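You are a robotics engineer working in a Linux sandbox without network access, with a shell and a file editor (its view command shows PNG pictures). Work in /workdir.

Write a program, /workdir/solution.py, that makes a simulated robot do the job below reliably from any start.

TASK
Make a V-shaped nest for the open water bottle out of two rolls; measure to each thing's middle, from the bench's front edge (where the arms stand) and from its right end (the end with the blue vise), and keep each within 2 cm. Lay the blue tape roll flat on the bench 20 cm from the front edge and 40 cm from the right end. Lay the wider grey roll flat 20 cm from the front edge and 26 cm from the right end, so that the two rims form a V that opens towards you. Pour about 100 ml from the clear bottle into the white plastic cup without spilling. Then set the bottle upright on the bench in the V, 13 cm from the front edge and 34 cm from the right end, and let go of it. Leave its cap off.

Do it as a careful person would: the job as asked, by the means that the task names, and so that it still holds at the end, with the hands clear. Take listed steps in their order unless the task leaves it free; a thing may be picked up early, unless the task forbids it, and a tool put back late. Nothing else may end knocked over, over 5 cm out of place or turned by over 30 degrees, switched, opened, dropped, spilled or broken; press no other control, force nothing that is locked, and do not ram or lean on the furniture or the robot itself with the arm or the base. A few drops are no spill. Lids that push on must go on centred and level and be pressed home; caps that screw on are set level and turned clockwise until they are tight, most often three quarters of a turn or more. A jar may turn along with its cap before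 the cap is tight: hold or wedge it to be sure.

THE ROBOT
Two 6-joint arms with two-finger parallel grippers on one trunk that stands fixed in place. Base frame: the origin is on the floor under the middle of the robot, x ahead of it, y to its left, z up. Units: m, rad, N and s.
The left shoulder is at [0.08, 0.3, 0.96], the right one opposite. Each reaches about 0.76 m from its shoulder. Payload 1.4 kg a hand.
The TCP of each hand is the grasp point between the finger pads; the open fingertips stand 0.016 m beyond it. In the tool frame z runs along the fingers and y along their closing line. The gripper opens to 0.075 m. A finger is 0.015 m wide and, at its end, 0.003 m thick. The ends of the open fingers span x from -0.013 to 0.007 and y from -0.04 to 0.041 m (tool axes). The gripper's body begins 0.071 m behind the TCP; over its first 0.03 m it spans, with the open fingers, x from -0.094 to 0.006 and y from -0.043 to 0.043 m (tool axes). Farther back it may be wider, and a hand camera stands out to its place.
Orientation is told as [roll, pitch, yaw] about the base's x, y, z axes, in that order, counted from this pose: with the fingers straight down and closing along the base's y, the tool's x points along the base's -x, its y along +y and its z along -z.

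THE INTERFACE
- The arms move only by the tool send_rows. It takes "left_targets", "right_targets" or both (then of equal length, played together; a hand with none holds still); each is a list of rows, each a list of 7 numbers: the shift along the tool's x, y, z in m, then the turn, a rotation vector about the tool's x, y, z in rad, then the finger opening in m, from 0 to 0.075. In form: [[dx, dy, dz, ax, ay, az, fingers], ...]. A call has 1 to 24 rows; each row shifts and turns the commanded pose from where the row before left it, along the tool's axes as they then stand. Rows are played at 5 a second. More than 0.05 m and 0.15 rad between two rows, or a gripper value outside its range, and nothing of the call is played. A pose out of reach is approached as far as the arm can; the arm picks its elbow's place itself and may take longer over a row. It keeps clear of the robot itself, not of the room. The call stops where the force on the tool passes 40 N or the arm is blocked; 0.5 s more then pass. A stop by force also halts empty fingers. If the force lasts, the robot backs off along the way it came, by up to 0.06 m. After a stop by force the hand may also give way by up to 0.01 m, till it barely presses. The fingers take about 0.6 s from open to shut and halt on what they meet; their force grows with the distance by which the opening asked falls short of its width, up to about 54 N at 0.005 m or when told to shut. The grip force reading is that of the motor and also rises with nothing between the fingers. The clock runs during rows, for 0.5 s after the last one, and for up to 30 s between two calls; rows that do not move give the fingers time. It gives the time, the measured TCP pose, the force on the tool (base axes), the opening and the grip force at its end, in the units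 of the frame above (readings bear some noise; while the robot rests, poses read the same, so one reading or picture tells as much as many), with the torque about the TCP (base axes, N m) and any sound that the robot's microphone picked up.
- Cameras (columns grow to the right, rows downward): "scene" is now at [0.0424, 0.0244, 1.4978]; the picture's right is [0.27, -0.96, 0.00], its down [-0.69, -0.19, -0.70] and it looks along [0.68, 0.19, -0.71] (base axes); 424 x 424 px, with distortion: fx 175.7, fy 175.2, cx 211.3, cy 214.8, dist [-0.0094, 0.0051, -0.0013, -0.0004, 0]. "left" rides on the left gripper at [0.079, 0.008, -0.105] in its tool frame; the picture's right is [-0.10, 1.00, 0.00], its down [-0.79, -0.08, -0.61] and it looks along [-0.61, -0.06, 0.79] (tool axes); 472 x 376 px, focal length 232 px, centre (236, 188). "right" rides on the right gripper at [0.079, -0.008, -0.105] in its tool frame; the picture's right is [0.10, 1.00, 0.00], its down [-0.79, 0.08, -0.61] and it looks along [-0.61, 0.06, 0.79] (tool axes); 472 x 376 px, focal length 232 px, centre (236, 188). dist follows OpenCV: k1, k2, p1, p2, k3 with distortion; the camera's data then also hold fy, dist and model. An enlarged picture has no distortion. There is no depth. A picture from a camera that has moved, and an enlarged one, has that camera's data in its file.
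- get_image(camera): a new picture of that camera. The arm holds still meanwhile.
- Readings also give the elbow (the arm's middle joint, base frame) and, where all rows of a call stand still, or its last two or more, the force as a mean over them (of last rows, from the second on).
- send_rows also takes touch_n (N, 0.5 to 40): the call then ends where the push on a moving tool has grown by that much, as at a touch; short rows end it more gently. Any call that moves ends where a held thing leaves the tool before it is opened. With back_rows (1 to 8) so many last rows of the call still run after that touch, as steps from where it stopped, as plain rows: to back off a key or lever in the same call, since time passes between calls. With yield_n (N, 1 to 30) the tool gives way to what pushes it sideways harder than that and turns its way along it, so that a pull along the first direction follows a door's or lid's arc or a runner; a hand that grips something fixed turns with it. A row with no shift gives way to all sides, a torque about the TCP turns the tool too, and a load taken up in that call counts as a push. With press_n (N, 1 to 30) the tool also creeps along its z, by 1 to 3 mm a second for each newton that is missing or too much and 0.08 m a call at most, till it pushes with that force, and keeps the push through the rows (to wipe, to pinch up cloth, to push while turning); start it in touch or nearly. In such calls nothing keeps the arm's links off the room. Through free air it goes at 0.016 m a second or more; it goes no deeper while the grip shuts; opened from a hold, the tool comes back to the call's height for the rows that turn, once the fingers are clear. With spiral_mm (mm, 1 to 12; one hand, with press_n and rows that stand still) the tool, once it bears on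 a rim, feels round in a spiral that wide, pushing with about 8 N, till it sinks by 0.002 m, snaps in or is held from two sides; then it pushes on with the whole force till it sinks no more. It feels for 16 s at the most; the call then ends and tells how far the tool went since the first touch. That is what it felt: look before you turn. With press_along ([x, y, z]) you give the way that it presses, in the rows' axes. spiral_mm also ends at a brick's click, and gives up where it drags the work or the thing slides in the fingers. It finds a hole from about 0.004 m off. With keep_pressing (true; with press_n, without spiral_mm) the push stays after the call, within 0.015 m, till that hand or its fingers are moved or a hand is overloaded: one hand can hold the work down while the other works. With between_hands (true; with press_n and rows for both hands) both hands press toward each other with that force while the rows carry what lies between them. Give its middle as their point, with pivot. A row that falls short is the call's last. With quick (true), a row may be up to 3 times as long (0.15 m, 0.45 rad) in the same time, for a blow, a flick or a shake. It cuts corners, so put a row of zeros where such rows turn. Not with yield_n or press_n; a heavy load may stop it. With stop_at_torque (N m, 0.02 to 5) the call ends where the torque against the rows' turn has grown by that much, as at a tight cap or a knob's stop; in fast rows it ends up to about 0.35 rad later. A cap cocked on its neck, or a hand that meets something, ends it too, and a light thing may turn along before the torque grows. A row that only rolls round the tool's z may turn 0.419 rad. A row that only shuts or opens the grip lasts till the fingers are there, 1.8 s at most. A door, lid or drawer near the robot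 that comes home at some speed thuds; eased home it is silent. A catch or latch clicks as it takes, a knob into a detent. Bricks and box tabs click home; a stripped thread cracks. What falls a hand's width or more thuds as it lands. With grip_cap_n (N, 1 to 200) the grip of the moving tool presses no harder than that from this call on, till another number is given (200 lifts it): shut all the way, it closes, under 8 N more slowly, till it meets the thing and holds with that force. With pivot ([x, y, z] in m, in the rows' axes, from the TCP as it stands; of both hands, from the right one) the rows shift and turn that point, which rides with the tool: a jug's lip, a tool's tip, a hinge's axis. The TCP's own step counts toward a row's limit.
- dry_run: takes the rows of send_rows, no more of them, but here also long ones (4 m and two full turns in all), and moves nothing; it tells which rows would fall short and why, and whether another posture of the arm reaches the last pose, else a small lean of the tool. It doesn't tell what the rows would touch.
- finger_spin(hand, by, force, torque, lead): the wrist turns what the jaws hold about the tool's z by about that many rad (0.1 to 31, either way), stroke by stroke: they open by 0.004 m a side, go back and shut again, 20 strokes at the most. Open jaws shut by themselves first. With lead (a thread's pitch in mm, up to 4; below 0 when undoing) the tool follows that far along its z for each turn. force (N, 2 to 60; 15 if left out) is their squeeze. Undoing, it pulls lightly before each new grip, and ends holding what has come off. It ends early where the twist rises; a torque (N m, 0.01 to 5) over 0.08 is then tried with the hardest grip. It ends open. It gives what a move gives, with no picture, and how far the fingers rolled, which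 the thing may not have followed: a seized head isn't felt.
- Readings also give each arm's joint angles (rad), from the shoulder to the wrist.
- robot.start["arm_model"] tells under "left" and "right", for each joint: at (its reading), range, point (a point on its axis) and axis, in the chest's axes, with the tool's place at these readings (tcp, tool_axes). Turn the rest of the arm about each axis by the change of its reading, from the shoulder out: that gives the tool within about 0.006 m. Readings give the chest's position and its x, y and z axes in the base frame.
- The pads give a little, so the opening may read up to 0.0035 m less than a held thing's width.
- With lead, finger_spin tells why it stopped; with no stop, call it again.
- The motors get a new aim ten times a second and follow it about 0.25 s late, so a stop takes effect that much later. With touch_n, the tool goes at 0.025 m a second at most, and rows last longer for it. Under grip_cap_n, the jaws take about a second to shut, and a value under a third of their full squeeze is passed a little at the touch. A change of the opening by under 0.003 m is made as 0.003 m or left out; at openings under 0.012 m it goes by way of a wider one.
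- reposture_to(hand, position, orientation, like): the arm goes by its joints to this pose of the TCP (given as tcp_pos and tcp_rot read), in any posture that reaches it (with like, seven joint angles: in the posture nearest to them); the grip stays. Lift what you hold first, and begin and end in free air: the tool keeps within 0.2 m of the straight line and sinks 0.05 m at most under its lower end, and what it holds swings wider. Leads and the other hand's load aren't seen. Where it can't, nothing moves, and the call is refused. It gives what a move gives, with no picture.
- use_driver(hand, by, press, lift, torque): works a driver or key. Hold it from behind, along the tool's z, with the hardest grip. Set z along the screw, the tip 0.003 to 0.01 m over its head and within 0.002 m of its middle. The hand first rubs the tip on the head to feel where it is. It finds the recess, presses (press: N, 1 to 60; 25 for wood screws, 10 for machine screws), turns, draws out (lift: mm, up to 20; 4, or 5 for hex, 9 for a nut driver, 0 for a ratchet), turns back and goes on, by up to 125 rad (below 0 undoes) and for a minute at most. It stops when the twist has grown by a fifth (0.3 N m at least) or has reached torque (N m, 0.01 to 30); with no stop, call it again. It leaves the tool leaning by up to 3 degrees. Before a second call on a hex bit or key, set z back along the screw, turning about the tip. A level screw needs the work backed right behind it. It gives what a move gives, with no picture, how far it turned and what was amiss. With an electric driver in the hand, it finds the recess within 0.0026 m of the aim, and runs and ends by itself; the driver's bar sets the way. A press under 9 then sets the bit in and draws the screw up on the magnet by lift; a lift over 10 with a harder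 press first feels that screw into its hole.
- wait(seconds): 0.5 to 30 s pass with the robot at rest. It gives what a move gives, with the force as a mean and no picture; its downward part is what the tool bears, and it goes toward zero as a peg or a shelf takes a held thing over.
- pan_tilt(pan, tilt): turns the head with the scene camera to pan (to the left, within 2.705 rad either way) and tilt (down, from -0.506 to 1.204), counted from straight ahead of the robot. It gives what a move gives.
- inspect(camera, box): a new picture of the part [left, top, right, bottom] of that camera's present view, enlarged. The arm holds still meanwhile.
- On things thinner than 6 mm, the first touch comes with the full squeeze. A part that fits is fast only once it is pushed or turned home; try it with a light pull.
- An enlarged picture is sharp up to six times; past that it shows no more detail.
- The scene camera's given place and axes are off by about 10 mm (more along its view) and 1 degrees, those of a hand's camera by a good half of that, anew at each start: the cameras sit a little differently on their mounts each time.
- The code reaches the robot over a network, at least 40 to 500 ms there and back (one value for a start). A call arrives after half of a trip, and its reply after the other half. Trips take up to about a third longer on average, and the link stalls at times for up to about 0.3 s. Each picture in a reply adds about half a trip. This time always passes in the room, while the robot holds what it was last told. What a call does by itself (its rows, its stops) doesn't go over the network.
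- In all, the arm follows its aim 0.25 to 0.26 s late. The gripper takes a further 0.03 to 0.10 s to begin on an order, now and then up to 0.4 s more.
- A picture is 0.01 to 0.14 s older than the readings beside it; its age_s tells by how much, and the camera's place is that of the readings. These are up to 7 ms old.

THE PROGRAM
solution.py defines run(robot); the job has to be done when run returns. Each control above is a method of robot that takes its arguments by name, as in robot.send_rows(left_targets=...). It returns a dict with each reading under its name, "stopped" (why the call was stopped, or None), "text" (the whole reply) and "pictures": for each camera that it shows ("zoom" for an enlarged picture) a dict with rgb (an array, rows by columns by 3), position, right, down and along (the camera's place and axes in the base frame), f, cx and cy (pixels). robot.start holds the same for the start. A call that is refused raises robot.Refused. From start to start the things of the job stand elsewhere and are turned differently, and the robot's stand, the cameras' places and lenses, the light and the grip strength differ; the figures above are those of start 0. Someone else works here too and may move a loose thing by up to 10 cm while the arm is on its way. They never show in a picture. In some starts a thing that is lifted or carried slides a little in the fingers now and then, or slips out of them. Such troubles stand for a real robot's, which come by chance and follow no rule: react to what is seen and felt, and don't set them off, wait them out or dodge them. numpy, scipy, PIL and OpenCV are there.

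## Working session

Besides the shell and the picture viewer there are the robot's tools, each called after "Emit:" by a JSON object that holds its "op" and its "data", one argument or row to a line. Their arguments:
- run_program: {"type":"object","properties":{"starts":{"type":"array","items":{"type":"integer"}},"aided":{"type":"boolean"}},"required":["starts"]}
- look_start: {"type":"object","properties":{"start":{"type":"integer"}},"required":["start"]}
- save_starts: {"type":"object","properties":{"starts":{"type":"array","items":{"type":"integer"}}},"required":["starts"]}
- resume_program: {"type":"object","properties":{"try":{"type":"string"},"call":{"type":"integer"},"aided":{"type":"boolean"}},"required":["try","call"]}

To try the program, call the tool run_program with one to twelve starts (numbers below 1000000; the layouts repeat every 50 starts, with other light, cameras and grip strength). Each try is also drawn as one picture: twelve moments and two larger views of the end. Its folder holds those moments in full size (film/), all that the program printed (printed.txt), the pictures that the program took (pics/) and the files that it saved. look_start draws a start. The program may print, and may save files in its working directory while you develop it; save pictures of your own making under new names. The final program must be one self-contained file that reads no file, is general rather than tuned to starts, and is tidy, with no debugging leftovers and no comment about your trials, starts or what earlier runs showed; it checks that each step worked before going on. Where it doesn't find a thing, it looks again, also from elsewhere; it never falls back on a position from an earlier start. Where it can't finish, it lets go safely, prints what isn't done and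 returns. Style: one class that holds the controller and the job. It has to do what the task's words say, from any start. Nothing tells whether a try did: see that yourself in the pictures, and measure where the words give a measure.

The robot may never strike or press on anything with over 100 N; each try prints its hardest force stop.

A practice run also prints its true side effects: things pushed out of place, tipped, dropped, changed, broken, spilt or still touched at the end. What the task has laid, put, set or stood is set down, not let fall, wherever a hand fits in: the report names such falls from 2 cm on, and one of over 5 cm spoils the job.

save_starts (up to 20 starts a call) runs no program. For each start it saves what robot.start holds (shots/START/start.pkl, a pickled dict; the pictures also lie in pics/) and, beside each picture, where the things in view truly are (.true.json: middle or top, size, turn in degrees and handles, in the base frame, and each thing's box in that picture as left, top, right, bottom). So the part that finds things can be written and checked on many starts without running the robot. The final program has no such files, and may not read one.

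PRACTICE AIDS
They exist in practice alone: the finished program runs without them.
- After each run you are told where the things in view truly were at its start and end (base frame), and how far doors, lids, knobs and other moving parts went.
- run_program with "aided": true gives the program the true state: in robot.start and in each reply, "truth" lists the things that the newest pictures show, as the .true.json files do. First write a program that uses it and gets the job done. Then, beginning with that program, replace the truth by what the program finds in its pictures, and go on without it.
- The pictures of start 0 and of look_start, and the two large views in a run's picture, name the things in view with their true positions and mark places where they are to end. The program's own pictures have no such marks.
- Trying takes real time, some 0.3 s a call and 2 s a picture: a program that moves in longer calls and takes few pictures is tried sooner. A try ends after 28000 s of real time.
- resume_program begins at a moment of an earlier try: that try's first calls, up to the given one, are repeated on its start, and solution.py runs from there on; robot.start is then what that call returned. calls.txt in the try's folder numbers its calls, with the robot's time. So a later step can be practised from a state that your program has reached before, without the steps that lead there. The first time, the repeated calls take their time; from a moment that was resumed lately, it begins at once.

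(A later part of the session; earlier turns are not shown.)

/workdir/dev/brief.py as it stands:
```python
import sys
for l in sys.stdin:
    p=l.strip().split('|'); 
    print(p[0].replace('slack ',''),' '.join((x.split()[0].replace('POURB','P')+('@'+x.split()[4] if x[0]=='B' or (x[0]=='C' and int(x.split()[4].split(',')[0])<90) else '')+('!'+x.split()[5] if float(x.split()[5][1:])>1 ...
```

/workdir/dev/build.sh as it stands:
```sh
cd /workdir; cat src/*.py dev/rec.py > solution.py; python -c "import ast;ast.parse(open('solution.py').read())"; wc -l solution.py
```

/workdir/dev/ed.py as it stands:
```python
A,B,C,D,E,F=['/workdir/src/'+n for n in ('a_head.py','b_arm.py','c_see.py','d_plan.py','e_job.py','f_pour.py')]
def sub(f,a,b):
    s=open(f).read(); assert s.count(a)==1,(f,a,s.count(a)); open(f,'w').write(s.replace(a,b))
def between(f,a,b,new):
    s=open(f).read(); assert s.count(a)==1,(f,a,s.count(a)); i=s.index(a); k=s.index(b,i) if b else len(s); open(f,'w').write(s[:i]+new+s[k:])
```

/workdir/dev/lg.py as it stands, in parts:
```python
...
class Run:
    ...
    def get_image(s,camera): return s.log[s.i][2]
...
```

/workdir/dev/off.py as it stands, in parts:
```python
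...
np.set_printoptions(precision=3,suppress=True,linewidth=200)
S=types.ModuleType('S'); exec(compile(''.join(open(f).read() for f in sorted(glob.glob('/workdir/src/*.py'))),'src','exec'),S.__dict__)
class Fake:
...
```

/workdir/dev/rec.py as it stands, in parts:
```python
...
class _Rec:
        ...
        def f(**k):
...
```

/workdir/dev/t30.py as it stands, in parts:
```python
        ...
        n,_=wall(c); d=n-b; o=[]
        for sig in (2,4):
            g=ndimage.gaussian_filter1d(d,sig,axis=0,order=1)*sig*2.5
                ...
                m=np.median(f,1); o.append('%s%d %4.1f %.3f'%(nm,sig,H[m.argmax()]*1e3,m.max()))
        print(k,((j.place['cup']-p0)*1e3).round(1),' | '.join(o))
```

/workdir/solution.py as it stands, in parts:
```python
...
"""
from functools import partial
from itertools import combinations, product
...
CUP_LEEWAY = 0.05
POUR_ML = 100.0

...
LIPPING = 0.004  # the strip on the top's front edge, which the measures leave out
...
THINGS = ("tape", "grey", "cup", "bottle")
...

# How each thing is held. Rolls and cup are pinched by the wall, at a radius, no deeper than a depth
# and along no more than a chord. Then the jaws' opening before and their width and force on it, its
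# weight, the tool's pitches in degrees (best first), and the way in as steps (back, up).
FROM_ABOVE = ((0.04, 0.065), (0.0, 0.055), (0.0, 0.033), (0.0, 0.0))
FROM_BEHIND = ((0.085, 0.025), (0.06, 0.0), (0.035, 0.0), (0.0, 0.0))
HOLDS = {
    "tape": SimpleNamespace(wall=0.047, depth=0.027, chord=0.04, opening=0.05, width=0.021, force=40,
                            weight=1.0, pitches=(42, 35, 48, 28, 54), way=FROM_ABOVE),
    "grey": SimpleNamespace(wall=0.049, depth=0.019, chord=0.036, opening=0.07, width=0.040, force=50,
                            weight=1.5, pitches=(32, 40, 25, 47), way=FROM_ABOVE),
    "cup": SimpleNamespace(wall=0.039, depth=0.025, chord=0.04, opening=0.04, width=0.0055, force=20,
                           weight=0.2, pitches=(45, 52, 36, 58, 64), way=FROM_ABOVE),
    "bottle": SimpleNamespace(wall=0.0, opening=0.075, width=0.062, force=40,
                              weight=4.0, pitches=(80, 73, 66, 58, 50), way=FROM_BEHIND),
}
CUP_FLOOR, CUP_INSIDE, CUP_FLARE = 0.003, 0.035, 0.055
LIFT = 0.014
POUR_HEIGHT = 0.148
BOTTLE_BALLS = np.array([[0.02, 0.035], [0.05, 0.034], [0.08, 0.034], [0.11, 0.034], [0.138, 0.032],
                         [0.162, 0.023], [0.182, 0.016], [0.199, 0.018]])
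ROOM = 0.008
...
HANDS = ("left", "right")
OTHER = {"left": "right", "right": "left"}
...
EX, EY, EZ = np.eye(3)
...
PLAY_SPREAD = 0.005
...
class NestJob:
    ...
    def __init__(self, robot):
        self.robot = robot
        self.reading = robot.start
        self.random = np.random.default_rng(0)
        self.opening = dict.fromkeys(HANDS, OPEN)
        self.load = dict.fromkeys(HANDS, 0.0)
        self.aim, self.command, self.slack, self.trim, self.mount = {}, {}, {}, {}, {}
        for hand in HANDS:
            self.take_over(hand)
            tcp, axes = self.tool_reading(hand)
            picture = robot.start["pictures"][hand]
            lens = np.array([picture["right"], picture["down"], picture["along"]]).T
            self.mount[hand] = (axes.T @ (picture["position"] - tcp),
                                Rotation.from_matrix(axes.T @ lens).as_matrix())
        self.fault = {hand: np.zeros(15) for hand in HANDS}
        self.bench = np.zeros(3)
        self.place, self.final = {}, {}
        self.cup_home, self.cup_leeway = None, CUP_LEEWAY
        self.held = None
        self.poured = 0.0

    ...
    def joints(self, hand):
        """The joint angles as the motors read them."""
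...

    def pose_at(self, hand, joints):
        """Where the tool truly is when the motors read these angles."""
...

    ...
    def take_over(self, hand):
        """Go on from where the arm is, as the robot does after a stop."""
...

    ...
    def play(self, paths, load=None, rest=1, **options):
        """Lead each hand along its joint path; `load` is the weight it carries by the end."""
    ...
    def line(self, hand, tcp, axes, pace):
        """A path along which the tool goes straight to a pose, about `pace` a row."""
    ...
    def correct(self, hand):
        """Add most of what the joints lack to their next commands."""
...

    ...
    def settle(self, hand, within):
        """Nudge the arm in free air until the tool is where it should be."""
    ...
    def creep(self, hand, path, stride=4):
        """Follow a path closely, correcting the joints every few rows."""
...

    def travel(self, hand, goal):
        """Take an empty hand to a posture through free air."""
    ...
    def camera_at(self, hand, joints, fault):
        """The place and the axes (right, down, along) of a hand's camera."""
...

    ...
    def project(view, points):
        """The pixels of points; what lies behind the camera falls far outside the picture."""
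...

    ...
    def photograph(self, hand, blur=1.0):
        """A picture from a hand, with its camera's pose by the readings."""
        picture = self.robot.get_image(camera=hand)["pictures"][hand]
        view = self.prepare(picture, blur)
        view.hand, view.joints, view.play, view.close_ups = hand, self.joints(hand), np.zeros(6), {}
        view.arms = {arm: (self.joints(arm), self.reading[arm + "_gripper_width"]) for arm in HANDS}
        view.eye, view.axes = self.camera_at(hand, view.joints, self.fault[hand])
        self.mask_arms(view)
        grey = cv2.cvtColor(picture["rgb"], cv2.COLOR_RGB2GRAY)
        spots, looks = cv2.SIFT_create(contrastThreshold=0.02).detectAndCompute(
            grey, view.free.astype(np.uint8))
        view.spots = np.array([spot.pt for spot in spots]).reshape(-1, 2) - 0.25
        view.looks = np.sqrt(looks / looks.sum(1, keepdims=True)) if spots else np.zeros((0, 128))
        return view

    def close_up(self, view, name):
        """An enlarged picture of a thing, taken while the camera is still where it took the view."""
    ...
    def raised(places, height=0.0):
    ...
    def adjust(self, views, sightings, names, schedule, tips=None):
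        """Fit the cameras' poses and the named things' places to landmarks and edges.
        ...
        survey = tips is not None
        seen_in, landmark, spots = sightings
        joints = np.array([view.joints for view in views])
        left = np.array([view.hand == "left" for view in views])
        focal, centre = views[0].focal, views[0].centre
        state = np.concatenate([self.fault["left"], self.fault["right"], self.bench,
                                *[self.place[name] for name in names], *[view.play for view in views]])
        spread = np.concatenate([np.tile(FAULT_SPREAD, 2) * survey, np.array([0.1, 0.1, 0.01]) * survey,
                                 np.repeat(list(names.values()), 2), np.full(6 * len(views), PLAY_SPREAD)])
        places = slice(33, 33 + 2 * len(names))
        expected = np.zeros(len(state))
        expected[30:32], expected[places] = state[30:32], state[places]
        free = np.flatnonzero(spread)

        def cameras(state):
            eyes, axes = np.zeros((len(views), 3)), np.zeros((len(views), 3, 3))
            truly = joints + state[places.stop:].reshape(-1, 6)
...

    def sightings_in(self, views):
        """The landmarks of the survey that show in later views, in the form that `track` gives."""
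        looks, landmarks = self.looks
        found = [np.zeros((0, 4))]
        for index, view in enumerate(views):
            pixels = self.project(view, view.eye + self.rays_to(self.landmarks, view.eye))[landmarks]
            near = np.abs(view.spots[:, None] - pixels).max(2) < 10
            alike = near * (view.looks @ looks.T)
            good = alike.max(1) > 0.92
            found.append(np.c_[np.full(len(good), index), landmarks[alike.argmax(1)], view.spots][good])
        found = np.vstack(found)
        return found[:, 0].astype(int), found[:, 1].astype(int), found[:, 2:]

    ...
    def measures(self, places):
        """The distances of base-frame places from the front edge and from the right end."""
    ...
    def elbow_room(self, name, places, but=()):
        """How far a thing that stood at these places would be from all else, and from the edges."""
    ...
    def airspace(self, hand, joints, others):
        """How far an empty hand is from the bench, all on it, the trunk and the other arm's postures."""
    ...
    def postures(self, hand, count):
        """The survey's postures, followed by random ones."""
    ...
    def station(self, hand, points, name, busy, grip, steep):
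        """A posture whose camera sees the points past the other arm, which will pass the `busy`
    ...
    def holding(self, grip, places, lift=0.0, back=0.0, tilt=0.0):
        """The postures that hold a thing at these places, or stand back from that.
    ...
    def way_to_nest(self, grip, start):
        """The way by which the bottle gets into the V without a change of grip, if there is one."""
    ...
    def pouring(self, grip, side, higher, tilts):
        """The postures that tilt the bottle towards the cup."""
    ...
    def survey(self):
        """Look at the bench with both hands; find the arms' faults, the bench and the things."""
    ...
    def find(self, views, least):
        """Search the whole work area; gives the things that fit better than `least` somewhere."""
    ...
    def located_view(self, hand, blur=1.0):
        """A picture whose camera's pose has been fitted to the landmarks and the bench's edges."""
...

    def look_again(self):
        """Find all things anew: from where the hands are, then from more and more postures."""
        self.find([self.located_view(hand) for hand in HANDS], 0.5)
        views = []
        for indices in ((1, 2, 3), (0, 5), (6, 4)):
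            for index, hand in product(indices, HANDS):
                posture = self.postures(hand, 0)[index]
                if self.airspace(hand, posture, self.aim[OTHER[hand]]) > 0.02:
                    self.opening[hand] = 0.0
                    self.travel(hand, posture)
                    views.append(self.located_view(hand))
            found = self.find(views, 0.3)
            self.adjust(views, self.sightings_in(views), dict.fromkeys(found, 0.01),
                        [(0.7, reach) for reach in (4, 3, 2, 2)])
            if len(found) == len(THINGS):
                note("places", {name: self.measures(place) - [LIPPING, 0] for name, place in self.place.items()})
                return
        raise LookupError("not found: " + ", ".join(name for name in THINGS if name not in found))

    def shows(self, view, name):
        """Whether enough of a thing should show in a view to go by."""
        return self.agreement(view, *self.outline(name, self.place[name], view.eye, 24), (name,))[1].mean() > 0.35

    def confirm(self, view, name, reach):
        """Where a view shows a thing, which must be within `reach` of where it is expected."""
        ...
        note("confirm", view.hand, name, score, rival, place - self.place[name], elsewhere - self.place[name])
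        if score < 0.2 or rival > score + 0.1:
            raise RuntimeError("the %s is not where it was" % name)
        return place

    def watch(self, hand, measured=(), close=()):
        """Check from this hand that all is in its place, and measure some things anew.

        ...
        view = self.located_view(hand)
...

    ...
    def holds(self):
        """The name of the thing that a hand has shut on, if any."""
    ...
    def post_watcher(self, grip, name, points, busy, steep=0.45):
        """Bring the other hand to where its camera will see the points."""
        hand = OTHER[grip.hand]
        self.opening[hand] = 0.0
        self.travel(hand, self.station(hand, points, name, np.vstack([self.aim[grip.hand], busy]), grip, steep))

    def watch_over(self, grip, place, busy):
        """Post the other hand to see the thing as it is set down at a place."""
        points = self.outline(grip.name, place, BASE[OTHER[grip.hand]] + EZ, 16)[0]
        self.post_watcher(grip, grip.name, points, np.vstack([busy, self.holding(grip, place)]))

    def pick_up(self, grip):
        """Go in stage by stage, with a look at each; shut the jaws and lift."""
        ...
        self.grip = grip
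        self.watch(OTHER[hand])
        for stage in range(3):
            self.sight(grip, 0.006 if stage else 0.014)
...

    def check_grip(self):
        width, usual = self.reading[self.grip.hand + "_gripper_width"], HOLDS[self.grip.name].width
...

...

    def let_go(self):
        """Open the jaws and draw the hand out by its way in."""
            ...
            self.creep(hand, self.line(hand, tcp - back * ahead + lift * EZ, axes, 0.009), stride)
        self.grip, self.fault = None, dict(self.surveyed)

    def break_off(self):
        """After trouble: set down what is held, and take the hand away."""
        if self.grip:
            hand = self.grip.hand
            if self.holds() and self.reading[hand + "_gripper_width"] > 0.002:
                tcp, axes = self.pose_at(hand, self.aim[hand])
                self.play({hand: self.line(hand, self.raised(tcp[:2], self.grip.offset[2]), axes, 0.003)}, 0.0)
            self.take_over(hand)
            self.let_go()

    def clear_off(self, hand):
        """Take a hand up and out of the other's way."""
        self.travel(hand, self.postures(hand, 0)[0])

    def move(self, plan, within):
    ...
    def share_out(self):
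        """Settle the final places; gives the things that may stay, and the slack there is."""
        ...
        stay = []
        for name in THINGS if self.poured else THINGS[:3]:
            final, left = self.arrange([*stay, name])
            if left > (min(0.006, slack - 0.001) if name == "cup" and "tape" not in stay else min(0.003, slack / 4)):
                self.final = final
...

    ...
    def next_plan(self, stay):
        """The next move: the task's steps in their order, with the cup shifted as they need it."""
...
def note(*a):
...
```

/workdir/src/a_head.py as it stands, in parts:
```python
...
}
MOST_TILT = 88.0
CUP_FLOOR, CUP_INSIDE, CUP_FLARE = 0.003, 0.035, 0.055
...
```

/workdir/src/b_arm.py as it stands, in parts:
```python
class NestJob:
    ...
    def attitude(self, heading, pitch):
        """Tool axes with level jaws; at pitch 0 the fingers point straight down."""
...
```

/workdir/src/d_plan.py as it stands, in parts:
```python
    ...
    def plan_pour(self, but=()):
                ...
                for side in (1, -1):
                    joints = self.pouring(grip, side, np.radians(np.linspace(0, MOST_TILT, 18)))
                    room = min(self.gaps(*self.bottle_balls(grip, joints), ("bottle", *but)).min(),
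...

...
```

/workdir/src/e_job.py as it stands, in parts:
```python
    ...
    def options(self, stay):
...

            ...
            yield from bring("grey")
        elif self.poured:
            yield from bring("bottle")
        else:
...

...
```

View /tmp/a.png

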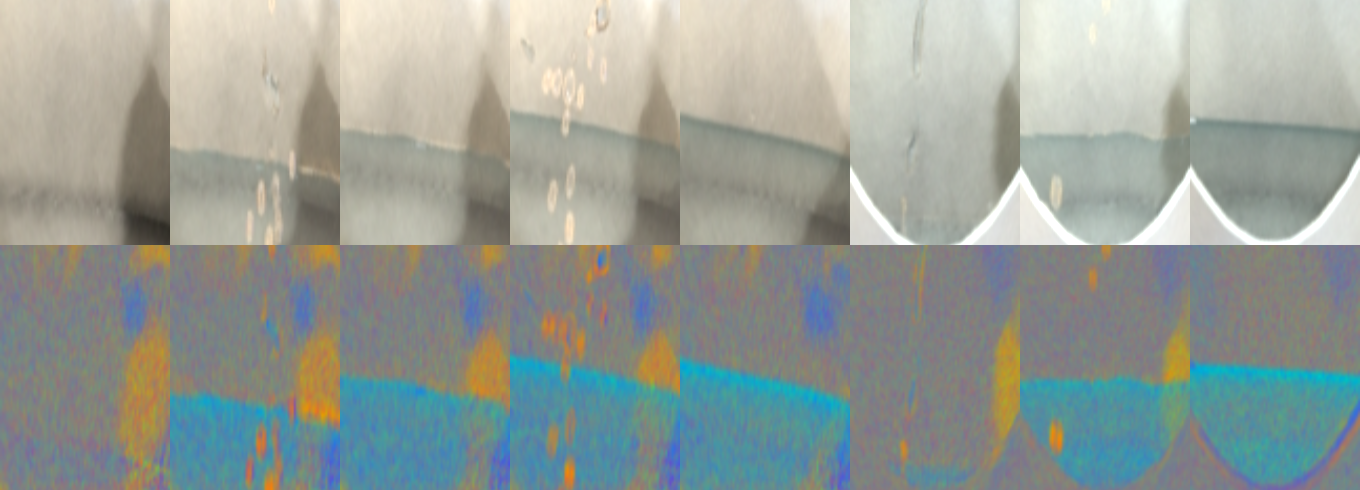

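```bash
cd /workdir && python - <<'E'
s=open('dev/t30.py').read()
i=s.index("        for sig in (2,4):"); k=s.index("        print(k,")
s=s[:i]+'''        for nm,f in (('t',d[...,1:].mean(-1)-d[...,0]),('g',d[...,1]-d[...,0]),('m',d[...,1:].min(-1)-d[...,0])):
            for w in (0,20):
                m=np.median(f[:,w:81-w],1); g=-ndimage.gaussian_filter1d(m,5,order=1)*5*2.5; o.append('%s%d %4.1f %.3f'%(nm,w,H[g.argmax()]*1e3,g.max()))
'''+s[k:]
s=s.replace("((j.place['cup']-p0)*1e3).round(1),","")
open('dev/t32.py','w').write(s)
E
python dev/t32.py
```

```text
218 t0  2.5 0.003 | t20 45.2 0.002 | g0  2.0 0.003 | g20 33.5 0.003 | m0  2.3 0.003 | m20 45.2 0.003
233 t0  3.0 0.005 | t20  2.8 0.006 | g0  3.5 0.003 | g20  3.0 0.006 | m0  3.0 0.005 | m20  2.8 0.005
236 t0 46.8 0.002 | t20  3.0 0.003 | g0 14.5 0.002 | g20 44.5 0.004 | m0 11.0 0.002 | m20  3.3 0.003
245 t0 10.0 0.008 | t20 10.2 0.010 | g0  9.3 0.007 | g20 10.0 0.009 | m0  9.3 0.008 | m20  9.8 0.009
248 t0  9.0 0.009 | t20  9.0 0.012 | g0  9.0 0.007 | g20  9.0 0.009 | m0  9.0 0.008 | m20  9.0 0.010
251 t0 13.8 0.036 | t20 13.5 0.037 | g0 13.8 0.025 | g20 13.5 0.026 | m0 13.8 0.037 | m20 13.8 0.038
254 t0 20.5 0.062 | t20 20.5 0.066 | g0 20.5 0.051 | g20 20.5 0.054 | m0 20.5 0.059 | m20 20.5 0.061
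257 t0 22.2 0.065 | t20 22.0 0.071 | g0 22.2 0.052 | g20 22.0 0.061 | m0 22.2 0.060 | m20 22.0 0.069
260 t0 24.5 0.063 | t20 24.2 0.068 | g0 24.5 0.050 | g20 24.2 0.054 | m0 24.5 0.061 | m20 24.5 0.064
263 t0 24.8 0.057 | t20 24.8 0.062 | g0 24.8 0.045 | g20 24.8 0.049 | m0 24.8 0.054 | m20 24.8 0.058
266 t0 28.2 0.059 | t20 28.2 0.066 | g0 28.5 0.046 | g20 28.2 0.052 | m0 28.5 0.054 | m20 28.2 0.060
272 t0 27.0 0.061 | t20 26.8 0.076 | g0 27.2 0.052 | g20 27.0 0.066 | m0 27.0 0.058 | m20 27.0 0.074
298 t0 11.5 0.002 | t20 11.8 0.003 | g0 28.8 0.003 | g20 12.0 0.003 | m0 15.8 0.002 | m20 44.2 0.003
307 t0 12.0 0.002 | t20 44.5 0.003 | g0 29.2 0.002 | g20 44.8 0.002 | m0 44.5 0.002 | m20 44.5 0.003
310 t0 22.0 0.002 | t20 11.8 0.003 | g0 12.2 0.002 | g20 12.2 0.003 | m0 22.2 0.002 | m20 12.0 0.003
313 t0 22.5 0.002 | t20 44.8 0.003 | g0 11.8 0.002 | g20  6.5 0.004 | m0 45.2 0.002 | m20 45.0 0.004
316 t0  5.0 0.008 | t20  4.8 0.026 | g0  5.5 0.006 | g20  4.8 0.021 | m0  5.2 0.008 | m20  4.8 0.025
319 t0 15.5 0.064 | t20 15.5 0.066 | g0 15.5 0.058 | g20 15.5 0.060 | m0 15.5 0.061 | m20 15.5 0.062
322 t0 23.5 0.071 | t20 23.0 0.069 | g0 23.5 0.063 | g20 23.2 0.063 | m0 23.5 0.067 | m20 23.0 0.067
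325 t0 26.2 0.065 | t20 26.5 0.066 | g0 26.5 0.061 | g20 26.5 0.062 | m0 26.5 0.064 | m20 26.5 0.064
331 t0 29.2 0.095 | t20 29.2 0.099 | g0 29.2 0.087 | g20 29.2 0.091 | m0 29.2 0.091 | m20 29.2 0.095
```

```bash
cd /workdir && PYTHONPATH=dev python - <<'E'
from ed import *
between(A,'# How each thing is held.','MOST_TILT','''# How each thing is held. Rolls and cup are pinched by the wall, at a radius, no deeper than a depth
# and along no more than a chord. Then the jaws' opening before, their width (give or take) and
# force on it, its weight, the tool's pitches in degrees (best first), and the way in (back, up).
FROM_ABOVE = ((0.04, 0.065), (0.0, 0.055), (0.0, 0.033), (0.0, 0.0))
FROM_BEHIND = ((0.085, 0.025), (0.06, 0.0), (0.035, 0.0), (0.0, 0.0))
HOLDS = {
    "tape": SimpleNamespace(wall=0.045, depth=0.027, chord=0.04, opening=0.05,
                            width=0.023, give=0.007, force=40, weight=1.0,
                            pitches=(42, 35, 48, 28, 53, 57), way=FROM_ABOVE),
    "grey": SimpleNamespace(wall=0.048, depth=0.019, chord=0.036, opening=0.07,
                            width=0.044, give=0.008, force=50, weight=1.5,
                            pitches=(32, 40, 25, 47), way=FROM_ABOVE),
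    "cup": SimpleNamespace(wall=0.038, depth=0.025, chord=0.04, opening=0.04,
                           width=0.007, give=0.0055, force=20, weight=0.2,
                           pitches=(45, 52, 36, 58, 64, 70, 76), way=FROM_ABOVE),
    "bottle": SimpleNamespace(wall=0.0, opening=0.075,
                              width=0.0625, give=0.0045, force=40, weight=4.0,
                              pitches=(80, 73, 66, 58, 50), way=FROM_BEHIND),
}
''')
sub(A,'MOST_TILT = 88.0','FIRST_TILT, MOST_TILT = 56.0, 88.0')
sub(A,'        self.held = None\n','        self.grip = None\n')
sub(C,'view.hand, view.joints, view.play, view.close_ups = hand, self.joints(hand), np.zeros(6), {}','view.hand, view.joints, view.close_ups = hand, self.joints(hand), {}\n        view.play, view.leeway = np.zeros(6), PLAY_SPREAD')
sub(C,'np.full(6 * len(views), PLAY_SPREAD)])','np.repeat([view.leeway for view in views], 6)])')
between(E,'    def look_again(self):','    def shows','''    def look_again(self, handled=None):
        """Find all things anew, from more and more postures."""
        views, cup = [], self.place.get("cup")
        self.fault = dict(self.surveyed)
        for indices in ((1, 2, 3), (0, 5), (6, 4)):
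            for index, hand in product(indices, HANDS):
                posture = self.postures(hand, 0)[index]
                if self.airspace(hand, posture, self.aim[OTHER[hand]]) > 0.02:
                    self.opening[hand] = 0.0
                    self.travel(hand, posture)
                    views.append(self.located_view(hand))
            found = self.find(views, 0.3)
            self.adjust(views, self.sightings_in(views), dict.fromkeys(found, 0.01),
                        [(0.7, reach) for reach in (4, 3, 2, 2)])
            if len(found) == len(THINGS):
                note("places", {name: self.measures(place) - [LIPPING, 0] for name, place in self.place.items()})
                return
        raise LookupError("not found: " + ", ".join(name for name in THINGS if name not in found))

'''.replace('self, handled=None','self').replace('views, cup = [], self.place.get("cup")\n        self.fault = dict(self.surveyed)','views, self.fault = [], dict(self.surveyed)'))
sub(E,'if score < 0.2 or rival > score + 0.1:','if score < 0.2 or score < min(rival - 0.15, 0.6):')
between(E,'    def watch(self, hand','    def sight','''    def check_places(self, view):
        """Check that the things which show, but for the held one, are in their places; gives them."""
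        names = [name for name in THINGS if name != self.holds() and self.shows(view, name)]
        for name in names:
            self.confirm(view, name, 0.014)
        return names

    def watch(self):
        """A picture from the hand that watches, checked for things that have moved."""
        view = self.photograph(OTHER[self.grip.hand])
        view.leeway = 0.0
        self.check_places(view)
        return view

    def measure(self, view, name):
        """Fit a thing's place to an enlarged picture from the hand that watches; gives the picture."""
        view.close_ups[name] = self.close_up(view, name)
        self.adjust([view], self.sightings_in([]), {name: 0.01}, [(0.7, reach) for reach in (3, 2, 1.5, 1)])
        note("watch", {name: self.measures(self.place[name]) - [LIPPING, 0]})
        return view.close_ups[name]

''')
sub(E,'''        self.travel(hand, self.station(hand, points, name, np.vstack([self.aim[grip.hand], busy]), grip, steep))
''','''        self.travel(hand, self.station(hand, points, name, np.vstack([self.aim[grip.hand], busy]), grip, steep))
        view = self.located_view(hand)
        view.leeway *= 2
        self.adjust([view], self.sightings_in([view]), dict.fromkeys(self.check_places(view), 0.0007),
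                    [(0.7, reach) for reach in (6, 5, 4, 3, 2, 1.5, 1)])
        note("post", view.eye - self.camera_at(hand, view.joints, self.fault[hand])[0])
        self.fault[hand] = self.fault[hand] + np.pad(view.play, (0, 9))
''')
sub(E,'''        """Bring the other hand to where its camera will see the points."""''','''        """Bring the other hand to where its camera sees the points, and find just where that is."""''')
sub(E,'        self.watch(OTHER[hand])\n','        self.watch()\n')
between(E,'    def check_grip(self):','    def let_go','''    def gripping(self):
        """Whether the jaws stand as wide as they do on the thing that they are to hold."""
        hold = HOLDS[self.grip.name]
        return abs(self.reading[self.grip.hand + "_gripper_width"] - hold.width) < hold.give

    def check_grip(self):
        note("width", self.reading[self.grip.hand + "_gripper_width"])
        if not self.gripping():
            raise RuntimeError("the %s is not in the grip" % self.grip.name)

    def carry(self, way, short=0.0):
        """Carry the held thing along the way, up to `short` before its end; gives where it is then."""
        run = np.cumsum(np.linalg.norm(np.diff(way, axis=0, prepend=way[:1]), axis=1))
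        length = max(run[-1] - short, 0.0)
        left = np.linspace(1, 0, int(length / 0.009) + 3)[1:] ** 1.3
        places = np.transpose([np.interp(length * (1 - left), run, part) for part in way.T])
        for leg in np.array_split(places, len(places) // 10 + 1):
            self.watch()
            self.creep(self.grip.hand, self.holding(self.grip, leg, LIFT))
            self.place[self.grip.name] = leg[-1]
            self.check_grip()
        self.robot.get_image(camera=self.grip.hand)  # DEV
        return places[-1]

    def lower(self, spot):
        """Stand the held thing on the bench, and let the bench take its weight."""
        grip = self.grip
        self.play({grip.hand: self.holding(grip, spot, [0.012, 0.009])})
        self.settle(grip.hand, 0.001)
        self.play({grip.hand: self.holding(grip, spot, [0.006, 0.003, 0.001, 0.0])}, rest=0)
        self.play({grip.hand: self.holding(grip, spot, [-0.001, -0.002, -0.003])}, 0.0)

    def put_down(self, way, within):
        """Carry the held thing to the end of the way, set it down till it is right, and let go."""
        grip, name, goal = self.grip, self.grip.name, way[-1]
        spot = self.carry(way, max(0.0, 0.008 - self.elbow_room(name, goal)))
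        for tries_left in reversed(range(5)):
            self.lower(spot)
            view = self.watch()
            self.place[name] = self.confirm(view, name, 0.024)
            self.measure(view, name)
            miss, lag = goal - self.place[name], self.lag(grip.hand)[:2]
            note("miss", miss, lag, within)
            if np.linalg.norm(miss) < within or not tries_left:
                break
            self.play({grip.hand: self.holding(grip, spot, [0.0, 0.005, 0.01])}, HOLDS[name].weight)
            spot, self.place[name] = spot + miss + 0.5 * lag, goal
        self.let_go()

''')
between(E,'    def break_off(self):','    def clear_off','''    def break_off(self):
        """After trouble: set down what is still held, and take the hand away."""
        if self.grip:
            hand = self.grip.hand
            if self.holds() and self.gripping():
                tcp, axes = self.pose_at(hand, self.aim[hand])
                with suppress(RuntimeError):
                    self.play({hand: self.line(hand, self.raised(tcp[:2], self.grip.offset[2]), axes, 0.003)}, 0.0)
            self.take_over(hand)
            self.let_go()

''')
sub(A,'from functools import partial','from contextlib import suppress\nfrom functools import partial')
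sub(E,'        self.grip, self.fault = None, dict(self.surveyed)\n','        self.grip = None\n')
sub(E,'min(0.003, slack / 4)','min(0.004, slack / 3)')
sub(E,'for name in THINGS if self.poured else THINGS[:3]:','for name in THINGS if self.poured > ENOUGH_ML else THINGS[:3]:')
sub(E,'        elif self.poured:\n','        elif self.poured > ENOUGH_ML:\n')
sub(A,'POUR_ML = 100.0','POUR_ML, ENOUGH_ML = 100.0, 85.0')
open(F,'w').write('''
    # ------------------------------------------------------------------ pouring

    def inner_wall(self, view):
        """The colour of the cup's far wall from its floor up, as greenish blue against red."""
        cup = self.place["cup"]
        close = self.measure(view, "cup")
        found, self.place["cup"] = self.place["cup"], cup
        if np.linalg.norm(found - cup) > 0.01:
            raise RuntimeError("the cup has moved")
        angles = np.arctan2(*(found - view.eye[:2])[::-1]) + np.linspace(-0.5, 0.5, 41)
        heights = LEVELS[:, None, None]
        wall = np.c_[np.cos(angles), np.sin(angles), 0 * angles] * (CUP_INSIDE + CUP_FLARE * heights)
        pixels = np.float32(self.project(close, self.raised(found) + wall + heights * EZ))
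        return np.log(cv2.remap(close.image, pixels, None, cv2.INTER_LINEAR) + 10) @ [-1, 0.5, 0.5]

    def gauge(self, view, before):
        """The millilitres in the cup, by the line up to which its wall has changed colour."""
        change = np.median(self.inner_wall(view) - before, axis=1)
        step = -12.5 * ndimage.gaussian_filter1d(change, 5, order=1)
        level = LEVELS[step.argmax()]
        note("level", level, step.max())
        if step.max() < 0.022:
            return self.poured
        return 1e6 * np.pi * (CUP_INSIDE + CUP_FLARE * (level + CUP_FLOOR) / 2) ** 2 * (level - CUP_FLOOR)

    def tilt_to(self, plan, start, end, pace=2.5):
        tilts = np.linspace(start, end, int(abs(end - start) / pace) + 2)[1:]
        self.creep(plan.grip.hand, self.pouring(plan.grip, plan.side, np.radians(tilts)), 6)

    def fill_cup(self, plan):
        """Tilt the bottle step by step while the other hand watches the water rise in the cup."""
        hand, tilt = plan.grip.hand, FIRST_TILT
        self.watch()
        try:
            self.tilt_to(plan, 0.0, tilt)
            self.settle(hand, 0.002)
            view = self.watch()
            before = self.inner_wall(view)
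            self.robot.get_image(camera=hand)  # DEV
            while self.poured < POUR_ML - 6 and tilt < MOST_TILT + 4:
                step = np.clip((POUR_ML - self.poured) / 35, 0.4, 2.5 if tilt > 70 else 4.0)
                tilt += step
                self.tilt_to(plan, tilt - step, tilt)
                self.correct(hand)
                self.check_grip()
                gauged = []
                for _ in range(3 if self.poured else 1):
                    self.reading = self.robot.wait(seconds=1.0)
                    gauged.append(self.gauge(view, before))
                self.poured = np.mean(gauged[-2:])
                note("tilt", tilt, np.degrees(self.joints(hand) - self.aim[hand]), np.array(gauged) + 1e-9, self.lag(hand))
            self.robot.get_image(camera=hand)  # DEV
        finally:
            self.tilt_to(plan, tilt, 0.0, 4)
        self.poured = np.mean([self.gauge(view, before) for _ in range(3)])
        note("poured", self.poured)
        if self.poured < ENOUGH_ML and tilt > MOST_TILT:
            raise LookupError("the cup does not fill")

    def pour(self, plan):
        """Pour, and take the bottle on into the V if the grip allows it."""
        grip = plan.grip
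        note("POUR", grip.hand, np.degrees([grip.turn, grip.pitch]), plan.side, plan.finishes)
        around = np.arange(12) * np.pi / 6
        level = self.raised(self.place["cup"] + 0.036 * np.c_[np.cos(around), np.sin(around)], 0.03)
        self.post_watcher(grip, "cup", level, plan.passes, 0.83)
        self.pick_up(grip)
        self.carry(plan.way)
        self.fill_cup(plan)
        self.share_out()
        way = self.way_to_nest(grip, plan.way[-1])
        if way is None:
            way = plan.way[-1:]
        self.watch_over(grip, way[-1], self.holding(grip, way, LIFT))
        self.put_down(way, 0.003)

    # ------------------------------------------------------------------ the whole

    def step(self, plan, slack):
        """Carry out a plan; after trouble, let go. Then look at how things stand."""
        grip, cup = plan.grip, self.place["cup"]
        try:
            if self.airspace(grip.hand, self.aim[grip.hand], self.aim[OTHER[grip.hand]]) < 0.02:
                self.clear_off(grip.hand)
            if plan.side:
                self.pour(plan)
            else:
                self.move(plan, np.clip(slack / 2, 0.0007, 0.003) if plan.finishes else 0.008)
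        except RuntimeError as trouble:
            print("Starting over with the %s: %s." % (grip.name, trouble))
            note("TROUBLE", trouble)
            cup = self.place["cup"] if self.holds() == "cup" else cup
            self.break_off()
            self.find([self.located_view(hand) for hand in HANDS], 0.55)
        else:
            cup = self.place["cup"]
        self.look_again()
        if np.linalg.norm(self.place["cup"] - cup) > 0.025:  # someone else wants it there
            self.cup_home = self.cup_home + self.place["cup"] - cup

    def work(self):
        """Do the job step by step, and tell how it ended."""
        self.survey()
        note("places", {name: self.measures(place) - [LIPPING, 0] for name, place in self.place.items()})
        for _ in range(14):
            stay, slack = self.share_out()
            if len(stay) == len(THINGS):
                break
            plan = self.next_plan(stay)
            if not plan:
                raise LookupError("no way was found to go on")
            self.step(plan, slack)
        print("poured %.0f" % self.poured, {name: (1000 * (self.measures(place) - [LIPPING, 0])).round().tolist() for name, place in self.place.items()})
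''')
sub(A,'CUP_FLOOR, CUP_INSIDE, CUP_FLARE = 0.003, 0.035, 0.055\n','CUP_FLOOR, CUP_INSIDE, CUP_FLARE = 0.003, 0.035, 0.055\nLEVELS = np.arange(CUP_FLOOR, 0.06, 0.00025)\n')
E
sh dev/build.sh; python -m pyflakes solution.py 2>/dev/null | head
```

```text
1448 solution.pyTraceback (most recent call last):
  File "<stdin>", line 23, in <module>
  File "/workdir/dev/ed.py", line 3, in sub
    s=open(f).read(); assert s.count(a)==1,(f,a,s.count(a)); open(f,'w').write(s.replace(a,b))
                             ^^^^^^^^^^^^^
AssertionError: ('/workdir/src/a_head.py', '        self.held = None\n', 0)
```

```bash
ls -t /tmp/bash_jobs.1000 | head -3; d=/tmp/bash_jobs.1000/$(ls -t /tmp/bash_jobs.1000 | sed -n 2p); ls -la $d; grep -l "def fill_cup" -r /tmp/bash_jobs.1000 2>/dev/null
```

```text
426c0cff275e
e8dfa083cc6f
total 20
drwx------ 2 agent agent 4096 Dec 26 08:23 .
drwx------ 4 agent agent 4096 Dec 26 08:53 ..
-rw-r--r-- 1 agent agent    5 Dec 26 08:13 pid
-rw-r--r-- 1 agent agent    4 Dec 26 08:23 rc
-rw-r--r-- 1 agent agent    0 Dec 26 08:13 stderr
-rw-r--r-- 1 agent agent    0 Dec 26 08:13 stdout
-rw-r--r-- 1 agent agent  312 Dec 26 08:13 waiter
```

```bash
cd /workdir && cat > dev/ed.py <<'E'
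import glob
A,B,C,D,E,F=['/workdir/src/'+n for n in ('a_head.py','b_arm.py','c_see.py','d_plan.py','e_job.py','f_pour.py')]
def _where(a):
    hits=[(f,open(f).read()) for f in sorted(glob.glob('/workdir/src/*.py'))]; hits=[(f,s) for f,s in hits for _ in range(s.count(a))]
    if len(hits)!=1: print('!! EDIT FAILED',len(hits),'hits:',a[:90]); return None,None
    return hits[0]
def sub(a,b):
    f,s=_where(a)
    if f: open(f,'w').write(s.replace(a,b))
def between(a,b,new):
    f,s=_where(a)
    if f:
        i=s.index(a); k=s.find(b,i+1) if b else len(s)
        if k<0: print('!! EDIT FAILED end:',b); return
        open(f,'w').write(s[:i]+new+s[k:])
E
PYTHONPATH=dev python - <<'E'
from ed import *
sub('        self.held = None\n','        self.grip = None\n')
sub('view.hand, view.joints, view.play, view.close_ups = hand, self.joints(hand), np.zeros(6), {}','view.hand, view.joints, view.close_ups = hand, self.joints(hand), {}\n        view.play, view.leeway = np.zeros(6), PLAY_SPREAD')
sub('np.full(6 * len(views), PLAY_SPREAD)])','np.repeat([view.leeway for view in views], 6)])')
between('    def look_again(self):','        for indices in ((1, 2, 3)','''    def look_again(self):
        """Find all things anew, from more and more postures."""
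        views, self.fault = [], dict(self.surveyed)
''')
sub('if score < 0.2 or rival > score + 0.1:','if score < 0.2 or score < min(rival - 0.15, 0.6):')
between('    def watch(self, hand','    def sight','''    def check_places(self, view):
        """Check that the things which show, but for the held one, are in their places; gives them."""
        names = [name for name in THINGS if name != self.holds() and self.shows(view, name)]
        for name in names:
            self.confirm(view, name, 0.014)
        return names

    def watch(self):
        """A picture from the hand that watches, checked for things that have moved."""
        view = self.photograph(OTHER[self.grip.hand])
        view.leeway = 0.0
        self.check_places(view)
        return view

    def measure(self, view, name):
        """Fit a thing's place to an enlarged picture from the hand that watches; gives the picture."""
        view.close_ups[name] = self.close_up(view, name)
        self.adjust([view], self.sightings_in([]), {name: 0.01}, [(0.7, reach) for reach in (3, 2, 1.5, 1)])
        note("watch", {name: self.measures(self.place[name]) - [LIPPING, 0]})
        return view.close_ups[name]

''')
sub('''        self.travel(hand, self.station(hand, points, name, np.vstack([self.aim[grip.hand], busy]), grip, steep))
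''','''        self.travel(hand, self.station(hand, points, name, np.vstack([self.aim[grip.hand], busy]), grip, steep))
        view = self.located_view(hand)
        view.leeway *= 2
        self.adjust([view], self.sightings_in([view]), dict.fromkeys(self.check_places(view), 0.0007),
                    [(0.7, reach) for reach in (6, 5, 4, 3, 2, 1.5, 1)])
        note("post", view.eye - self.camera_at(hand, view.joints, self.fault[hand])[0])
        self.fault[hand] = self.fault[hand] + np.pad(view.play, (0, 9))
''')
sub('''        """Bring the other hand to where its camera will see the points."""''','''        """Bring the other hand to where its camera sees the points, and find just where that is."""''')
sub('        self.watch(OTHER[hand])\n','        self.watch()\n')
between('    def check_grip(self):','    def let_go','''    def gripping(self):
        """Whether the jaws stand as wide as they do on the thing that they are to hold."""
        hold = HOLDS[self.grip.name]
        return abs(self.reading[self.grip.hand + "_gripper_width"] - hold.width) < hold.give

    def check_grip(self):
        note("width", self.reading[self.grip.hand + "_gripper_width"])
        if not self.gripping():
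            raise RuntimeError("the %s is not in the grip" % self.grip.name)

    def carry(self, way, short=0.0):
        """Carry the held thing along the way, up to `short` before its end; gives where it is then."""
        run = np.cumsum(np.linalg.norm(np.diff(way, axis=0, prepend=way[:1]), axis=1))
        length = max(run[-1] - short, 0.0)
        left = np.linspace(1, 0, int(length / 0.009) + 3)[1:] ** 1.3
        places = np.transpose([np.interp(length * (1 - left), run, part) for part in way.T])
        for leg in np.array_split(places, len(places) // 10 + 1):
            self.watch()
            self.creep(self.grip.hand, self.holding(self.grip, leg, LIFT))
            self.place[self.grip.name] = leg[-1]
            self.check_grip()
        self.robot.get_image(camera=self.grip.hand)  # DEV
        return places[-1]

    def lower(self, spot):
        """Stand the held thing on the bench, and let the bench take its weight."""
        grip = self.grip
        self.play({grip.hand: self.holding(grip, spot, [0.012, 0.009])})
        self.settle(grip.hand, 0.001)
        self.play({grip.hand: self.holding(grip, spot, [0.006, 0.003, 0.001, 0.0])}, rest=0)
        self.play({grip.hand: self.holding(grip, spot, [-0.001, -0.002, -0.003])}, 0.0)

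    def put_down(self, way, within):
        """Carry the held thing to the end of the way, set it down till it is right, and let go."""
        grip, name, goal = self.grip, self.grip.name, way[-1]
        spot = self.carry(way, max(0.0, 0.008 - self.elbow_room(name, goal)))
        for tries_left in reversed(range(5)):
            self.lower(spot)
            view = self.watch()
            self.place[name] = self.confirm(view, name, 0.024)
            self.measure(view, name)
            miss, lag = goal - self.place[name], self.lag(grip.hand)[:2]
            note("miss", miss, lag, within)
            if np.linalg.norm(miss) < within or not tries_left:
                break
            self.play({grip.hand: self.holding(grip, spot, [0.0, 0.005, 0.01])}, HOLDS[name].weight)
            spot, self.place[name] = spot + miss + 0.5 * lag, goal
        self.let_go()

''')
between('    def break_off(self):','    def clear_off','''    def break_off(self):
        """After trouble: set down what is still held, and take the hand away."""
        if self.grip:
            hand = self.grip.hand
            if self.holds() and self.gripping():
                tcp, axes = self.pose_at(hand, self.aim[hand])
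                with suppress(RuntimeError):
                    self.play({hand: self.line(hand, self.raised(tcp[:2], self.grip.offset[2]), axes, 0.003)}, 0.0)
            self.take_over(hand)
            self.let_go()

''')
sub('from functools import partial','from contextlib import suppress\nfrom functools import partial')
sub('        self.grip, self.fault = None, dict(self.surveyed)\n','        self.grip = None\n')
sub('min(0.003, slack / 4)','min(0.004, slack / 3)')
sub('for name in THINGS if self.poured else THINGS[:3]:','for name in THINGS if self.poured > ENOUGH_ML else THINGS[:3]:')
sub('        elif self.poured:\n','        elif self.poured > ENOUGH_ML:\n')
sub('POUR_ML = 100.0','POUR_ML, ENOUGH_ML = 100.0, 85.0')
sub('CUP_FLOOR, CUP_INSIDE, CUP_FLARE = 0.003, 0.035, 0.055\n','CUP_FLOOR, CUP_INSIDE, CUP_FLARE = 0.003, 0.035, 0.055\nLEVELS = np.arange(CUP_FLOOR, 0.06, 0.00025)\n')
open(F,'w').write('''
    # ------------------------------------------------------------------ pouring

    def inner_wall(self, view):
        """The colour of the cup's far wall from its floor up, as greenish blue against red."""
        cup = self.place["cup"]
        close = self.measure(view, "cup")
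        found, self.place["cup"] = self.place["cup"], cup
        if np.linalg.norm(found - cup) > 0.01:
            raise RuntimeError("the cup has moved")
        angles = np.arctan2(*(found - view.eye[:2])[::-1]) + np.linspace(-0.5, 0.5, 41)
        heights = LEVELS[:, None, None]
        wall = np.c_[np.cos(angles), np.sin(angles), 0 * angles] * (CUP_INSIDE + CUP_FLARE * heights)
        pixels = np.float32(self.project(close, self.raised(found) + wall + heights * EZ))
        return np.log(cv2.remap(close.image, pixels, None, cv2.INTER_LINEAR) + 10) @ [-1, 0.5, 0.5]

    def gauge(self, view, before):
        """The millilitres in the cup, by the line up to which its wall has changed colour."""
        change = np.median(self.inner_wall(view) - before, axis=1)
        step = -12.5 * ndimage.gaussian_filter1d(change, 5, order=1)
        level = LEVELS[step.argmax()]
        note("level", np.array([level]), step.max())
        if step.max() < 0.022:
            return self.poured
        return 1e6 * np.pi * (CUP_INSIDE + CUP_FLARE * (level + CUP_FLOOR) / 2) ** 2 * (level - CUP_FLOOR)

    def tilt_to(self, plan, start, end, pace=2.5):
        tilts = np.linspace(start, end, int(abs(end - start) / pace) + 2)[1:]
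        self.creep(plan.grip.hand, self.pouring(plan.grip, plan.side, np.radians(tilts)), 6)

    def fill_cup(self, plan):
        """Tilt the bottle step by step while the other hand watches the water rise in the cup."""
        hand, tilt = plan.grip.hand, FIRST_TILT
        self.watch()
        try:
            self.tilt_to(plan, 0.0, tilt)
            self.settle(hand, 0.002)
            view = self.watch()
            before = self.inner_wall(view)
            self.robot.get_image(camera=hand)  # DEV
            while self.poured < POUR_ML - 6 and tilt < MOST_TILT + 4:
                step = np.clip((POUR_ML - self.poured) / 35, 0.4, 2.5 if tilt > 70 else 4.0)
                tilt += step
                self.tilt_to(plan, tilt - step, tilt)
                self.correct(hand)
                self.check_grip()
                gauged = []
                for _ in range(3 if self.poured else 1):
                    self.reading = self.robot.wait(seconds=1.0)
                    gauged.append(self.gauge(view, before))
                self.poured = np.mean(gauged[-2:])
                note("tilt", tilt, np.degrees(self.joints(hand) - self.aim[hand]).round(1).tolist(), np.round(gauged).tolist(), self.lag(hand))
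            self.robot.get_image(camera=hand)  # DEV
        finally:
            self.tilt_to(plan, tilt, 0.0, 4)
        self.poured = np.mean([self.gauge(view, before) for _ in range(3)])
        note("poured", self.poured)
        if self.poured < ENOUGH_ML and tilt > MOST_TILT:
            raise LookupError("the cup does not fill")

    def pour(self, plan):
        """Pour, and take the bottle on into the V if the grip allows it."""
        grip = plan.grip
        note("POUR", grip.hand, np.degrees([grip.turn, grip.pitch]), plan.side, plan.finishes)
        around = np.arange(12) * np.pi / 6
        level = self.raised(self.place["cup"] + 0.036 * np.c_[np.cos(around), np.sin(around)], 0.03)
        self.post_watcher(grip, "cup", level, plan.passes, 0.83)
        self.pick_up(grip)
        self.carry(plan.way)
        self.fill_cup(plan)
        self.share_out()
        way = self.way_to_nest(grip, plan.way[-1])
        if way is None:
            way = plan.way[-1:]
        self.watch_over(grip, way[-1], self.holding(grip, way, LIFT))
        self.put_down(way, 0.003)

    # ------------------------------------------------------------------ the whole

    def step(self, plan, slack):
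        """Carry out a plan; after trouble, let go. Then look at how things stand."""
        grip = plan.grip
        try:
            if self.airspace(grip.hand, self.aim[grip.hand], self.aim[OTHER[grip.hand]]) < 0.02:
                self.clear_off(grip.hand)
            if plan.side:
                self.pour(plan)
            else:
                self.move(plan, np.clip(slack / 2, 0.0007, 0.003) if plan.finishes else 0.008)
            cup = self.place["cup"]
        except RuntimeError as trouble:
            print("Starting over with the %s: %s." % (grip.name, trouble))
            note("TROUBLE", trouble)
            cup = None if self.holds() == "cup" else self.place["cup"]
            self.break_off()
            self.find([self.located_view(hand) for hand in HANDS], 0.55)
        self.look_again()
        if cup is not None and np.linalg.norm(self.place["cup"] - cup) > 0.025:
            self.cup_home = self.cup_home + self.place["cup"] - cup  # someone else has moved it

    def work(self):
        """Do the job step by step, and tell how it ended."""
        self.survey()
        note("places", {name: self.measures(place) - [LIPPING, 0] for name, place in self.place.items()})
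        for _ in range(14):
            stay, slack = self.share_out()
            if len(stay) == len(THINGS):
                break
            plan = self.next_plan(stay)
            if not plan:
                raise LookupError("no way was found to go on")
            self.step(plan, slack)
        print("poured %.0f" % self.poured, {name: (1000 * (self.measures(place) - [LIPPING, 0])).round().tolist() for name, place in self.place.items()})
''')
E
sh dev/build.sh; sed -n 1,30p src/b_arm.py | grep -n "grip\|held"; grep -n "self.watch(" src/*.py
```

```text
1481 solution.py
22:        self.grip = None
src/e_job.py:138:        self.watch()
src/e_job.py:175:            self.watch()
src/e_job.py:196:            view = self.watch()
src/f_pour.py:34:        self.watch()
src/f_pour.py:38:            view = self.watch()
```

```bash
cd /workdir && PYTHONPATH=dev python - <<'E'
from ed import *
between('    def tilt_to(self, plan, start','    def fill_cup','''    def tilt_to(self, plan, tilt, pace=2.5):
        """Bring the bottle to a tilt, in degrees."""
        grip = plan.grip
        upright = self.pose_at(grip.hand, self.aim[grip.hand])[1] @ self.attitude(0.0, grip.pitch)[2]
        now = np.degrees(np.arccos(min(upright[2], 1.0)))
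        tilts = np.linspace(now, tilt, int(abs(tilt - now) / pace) + 2)[1:]
        self.creep(grip.hand, self.pouring(grip, plan.side, np.radians(tilts)), 6)

''')
sub('self.tilt_to(plan, 0.0, tilt)','self.tilt_to(plan, tilt)')
sub('''                step = np.clip((POUR_ML - self.poured) / 35, 0.4, 2.5 if tilt > 70 else 4.0)
                tilt += step
                self.tilt_to(plan, tilt - step, tilt)
''','''                tilt += np.clip((POUR_ML - self.poured) / 35, 0.4, 2.5) if tilt > 68 else 4.0
                self.tilt_to(plan, tilt)
''')
sub('self.tilt_to(plan, tilt, 0.0, 4)','self.tilt_to(plan, 0.0, 4.0)')
sub('''        self.opening[hand] = 0.0
        self.travel(hand, self.station(''','''        self.opening[hand], self.fault[hand] = 0.0, self.surveyed[hand]
        self.travel(hand, self.station(''')
sub('''        view.leeway *= 2
''','''        view.leeway = 2 * PLAY_SPREAD
''')
E
sh dev/build.sh
```

```text
1484 solution.py
```

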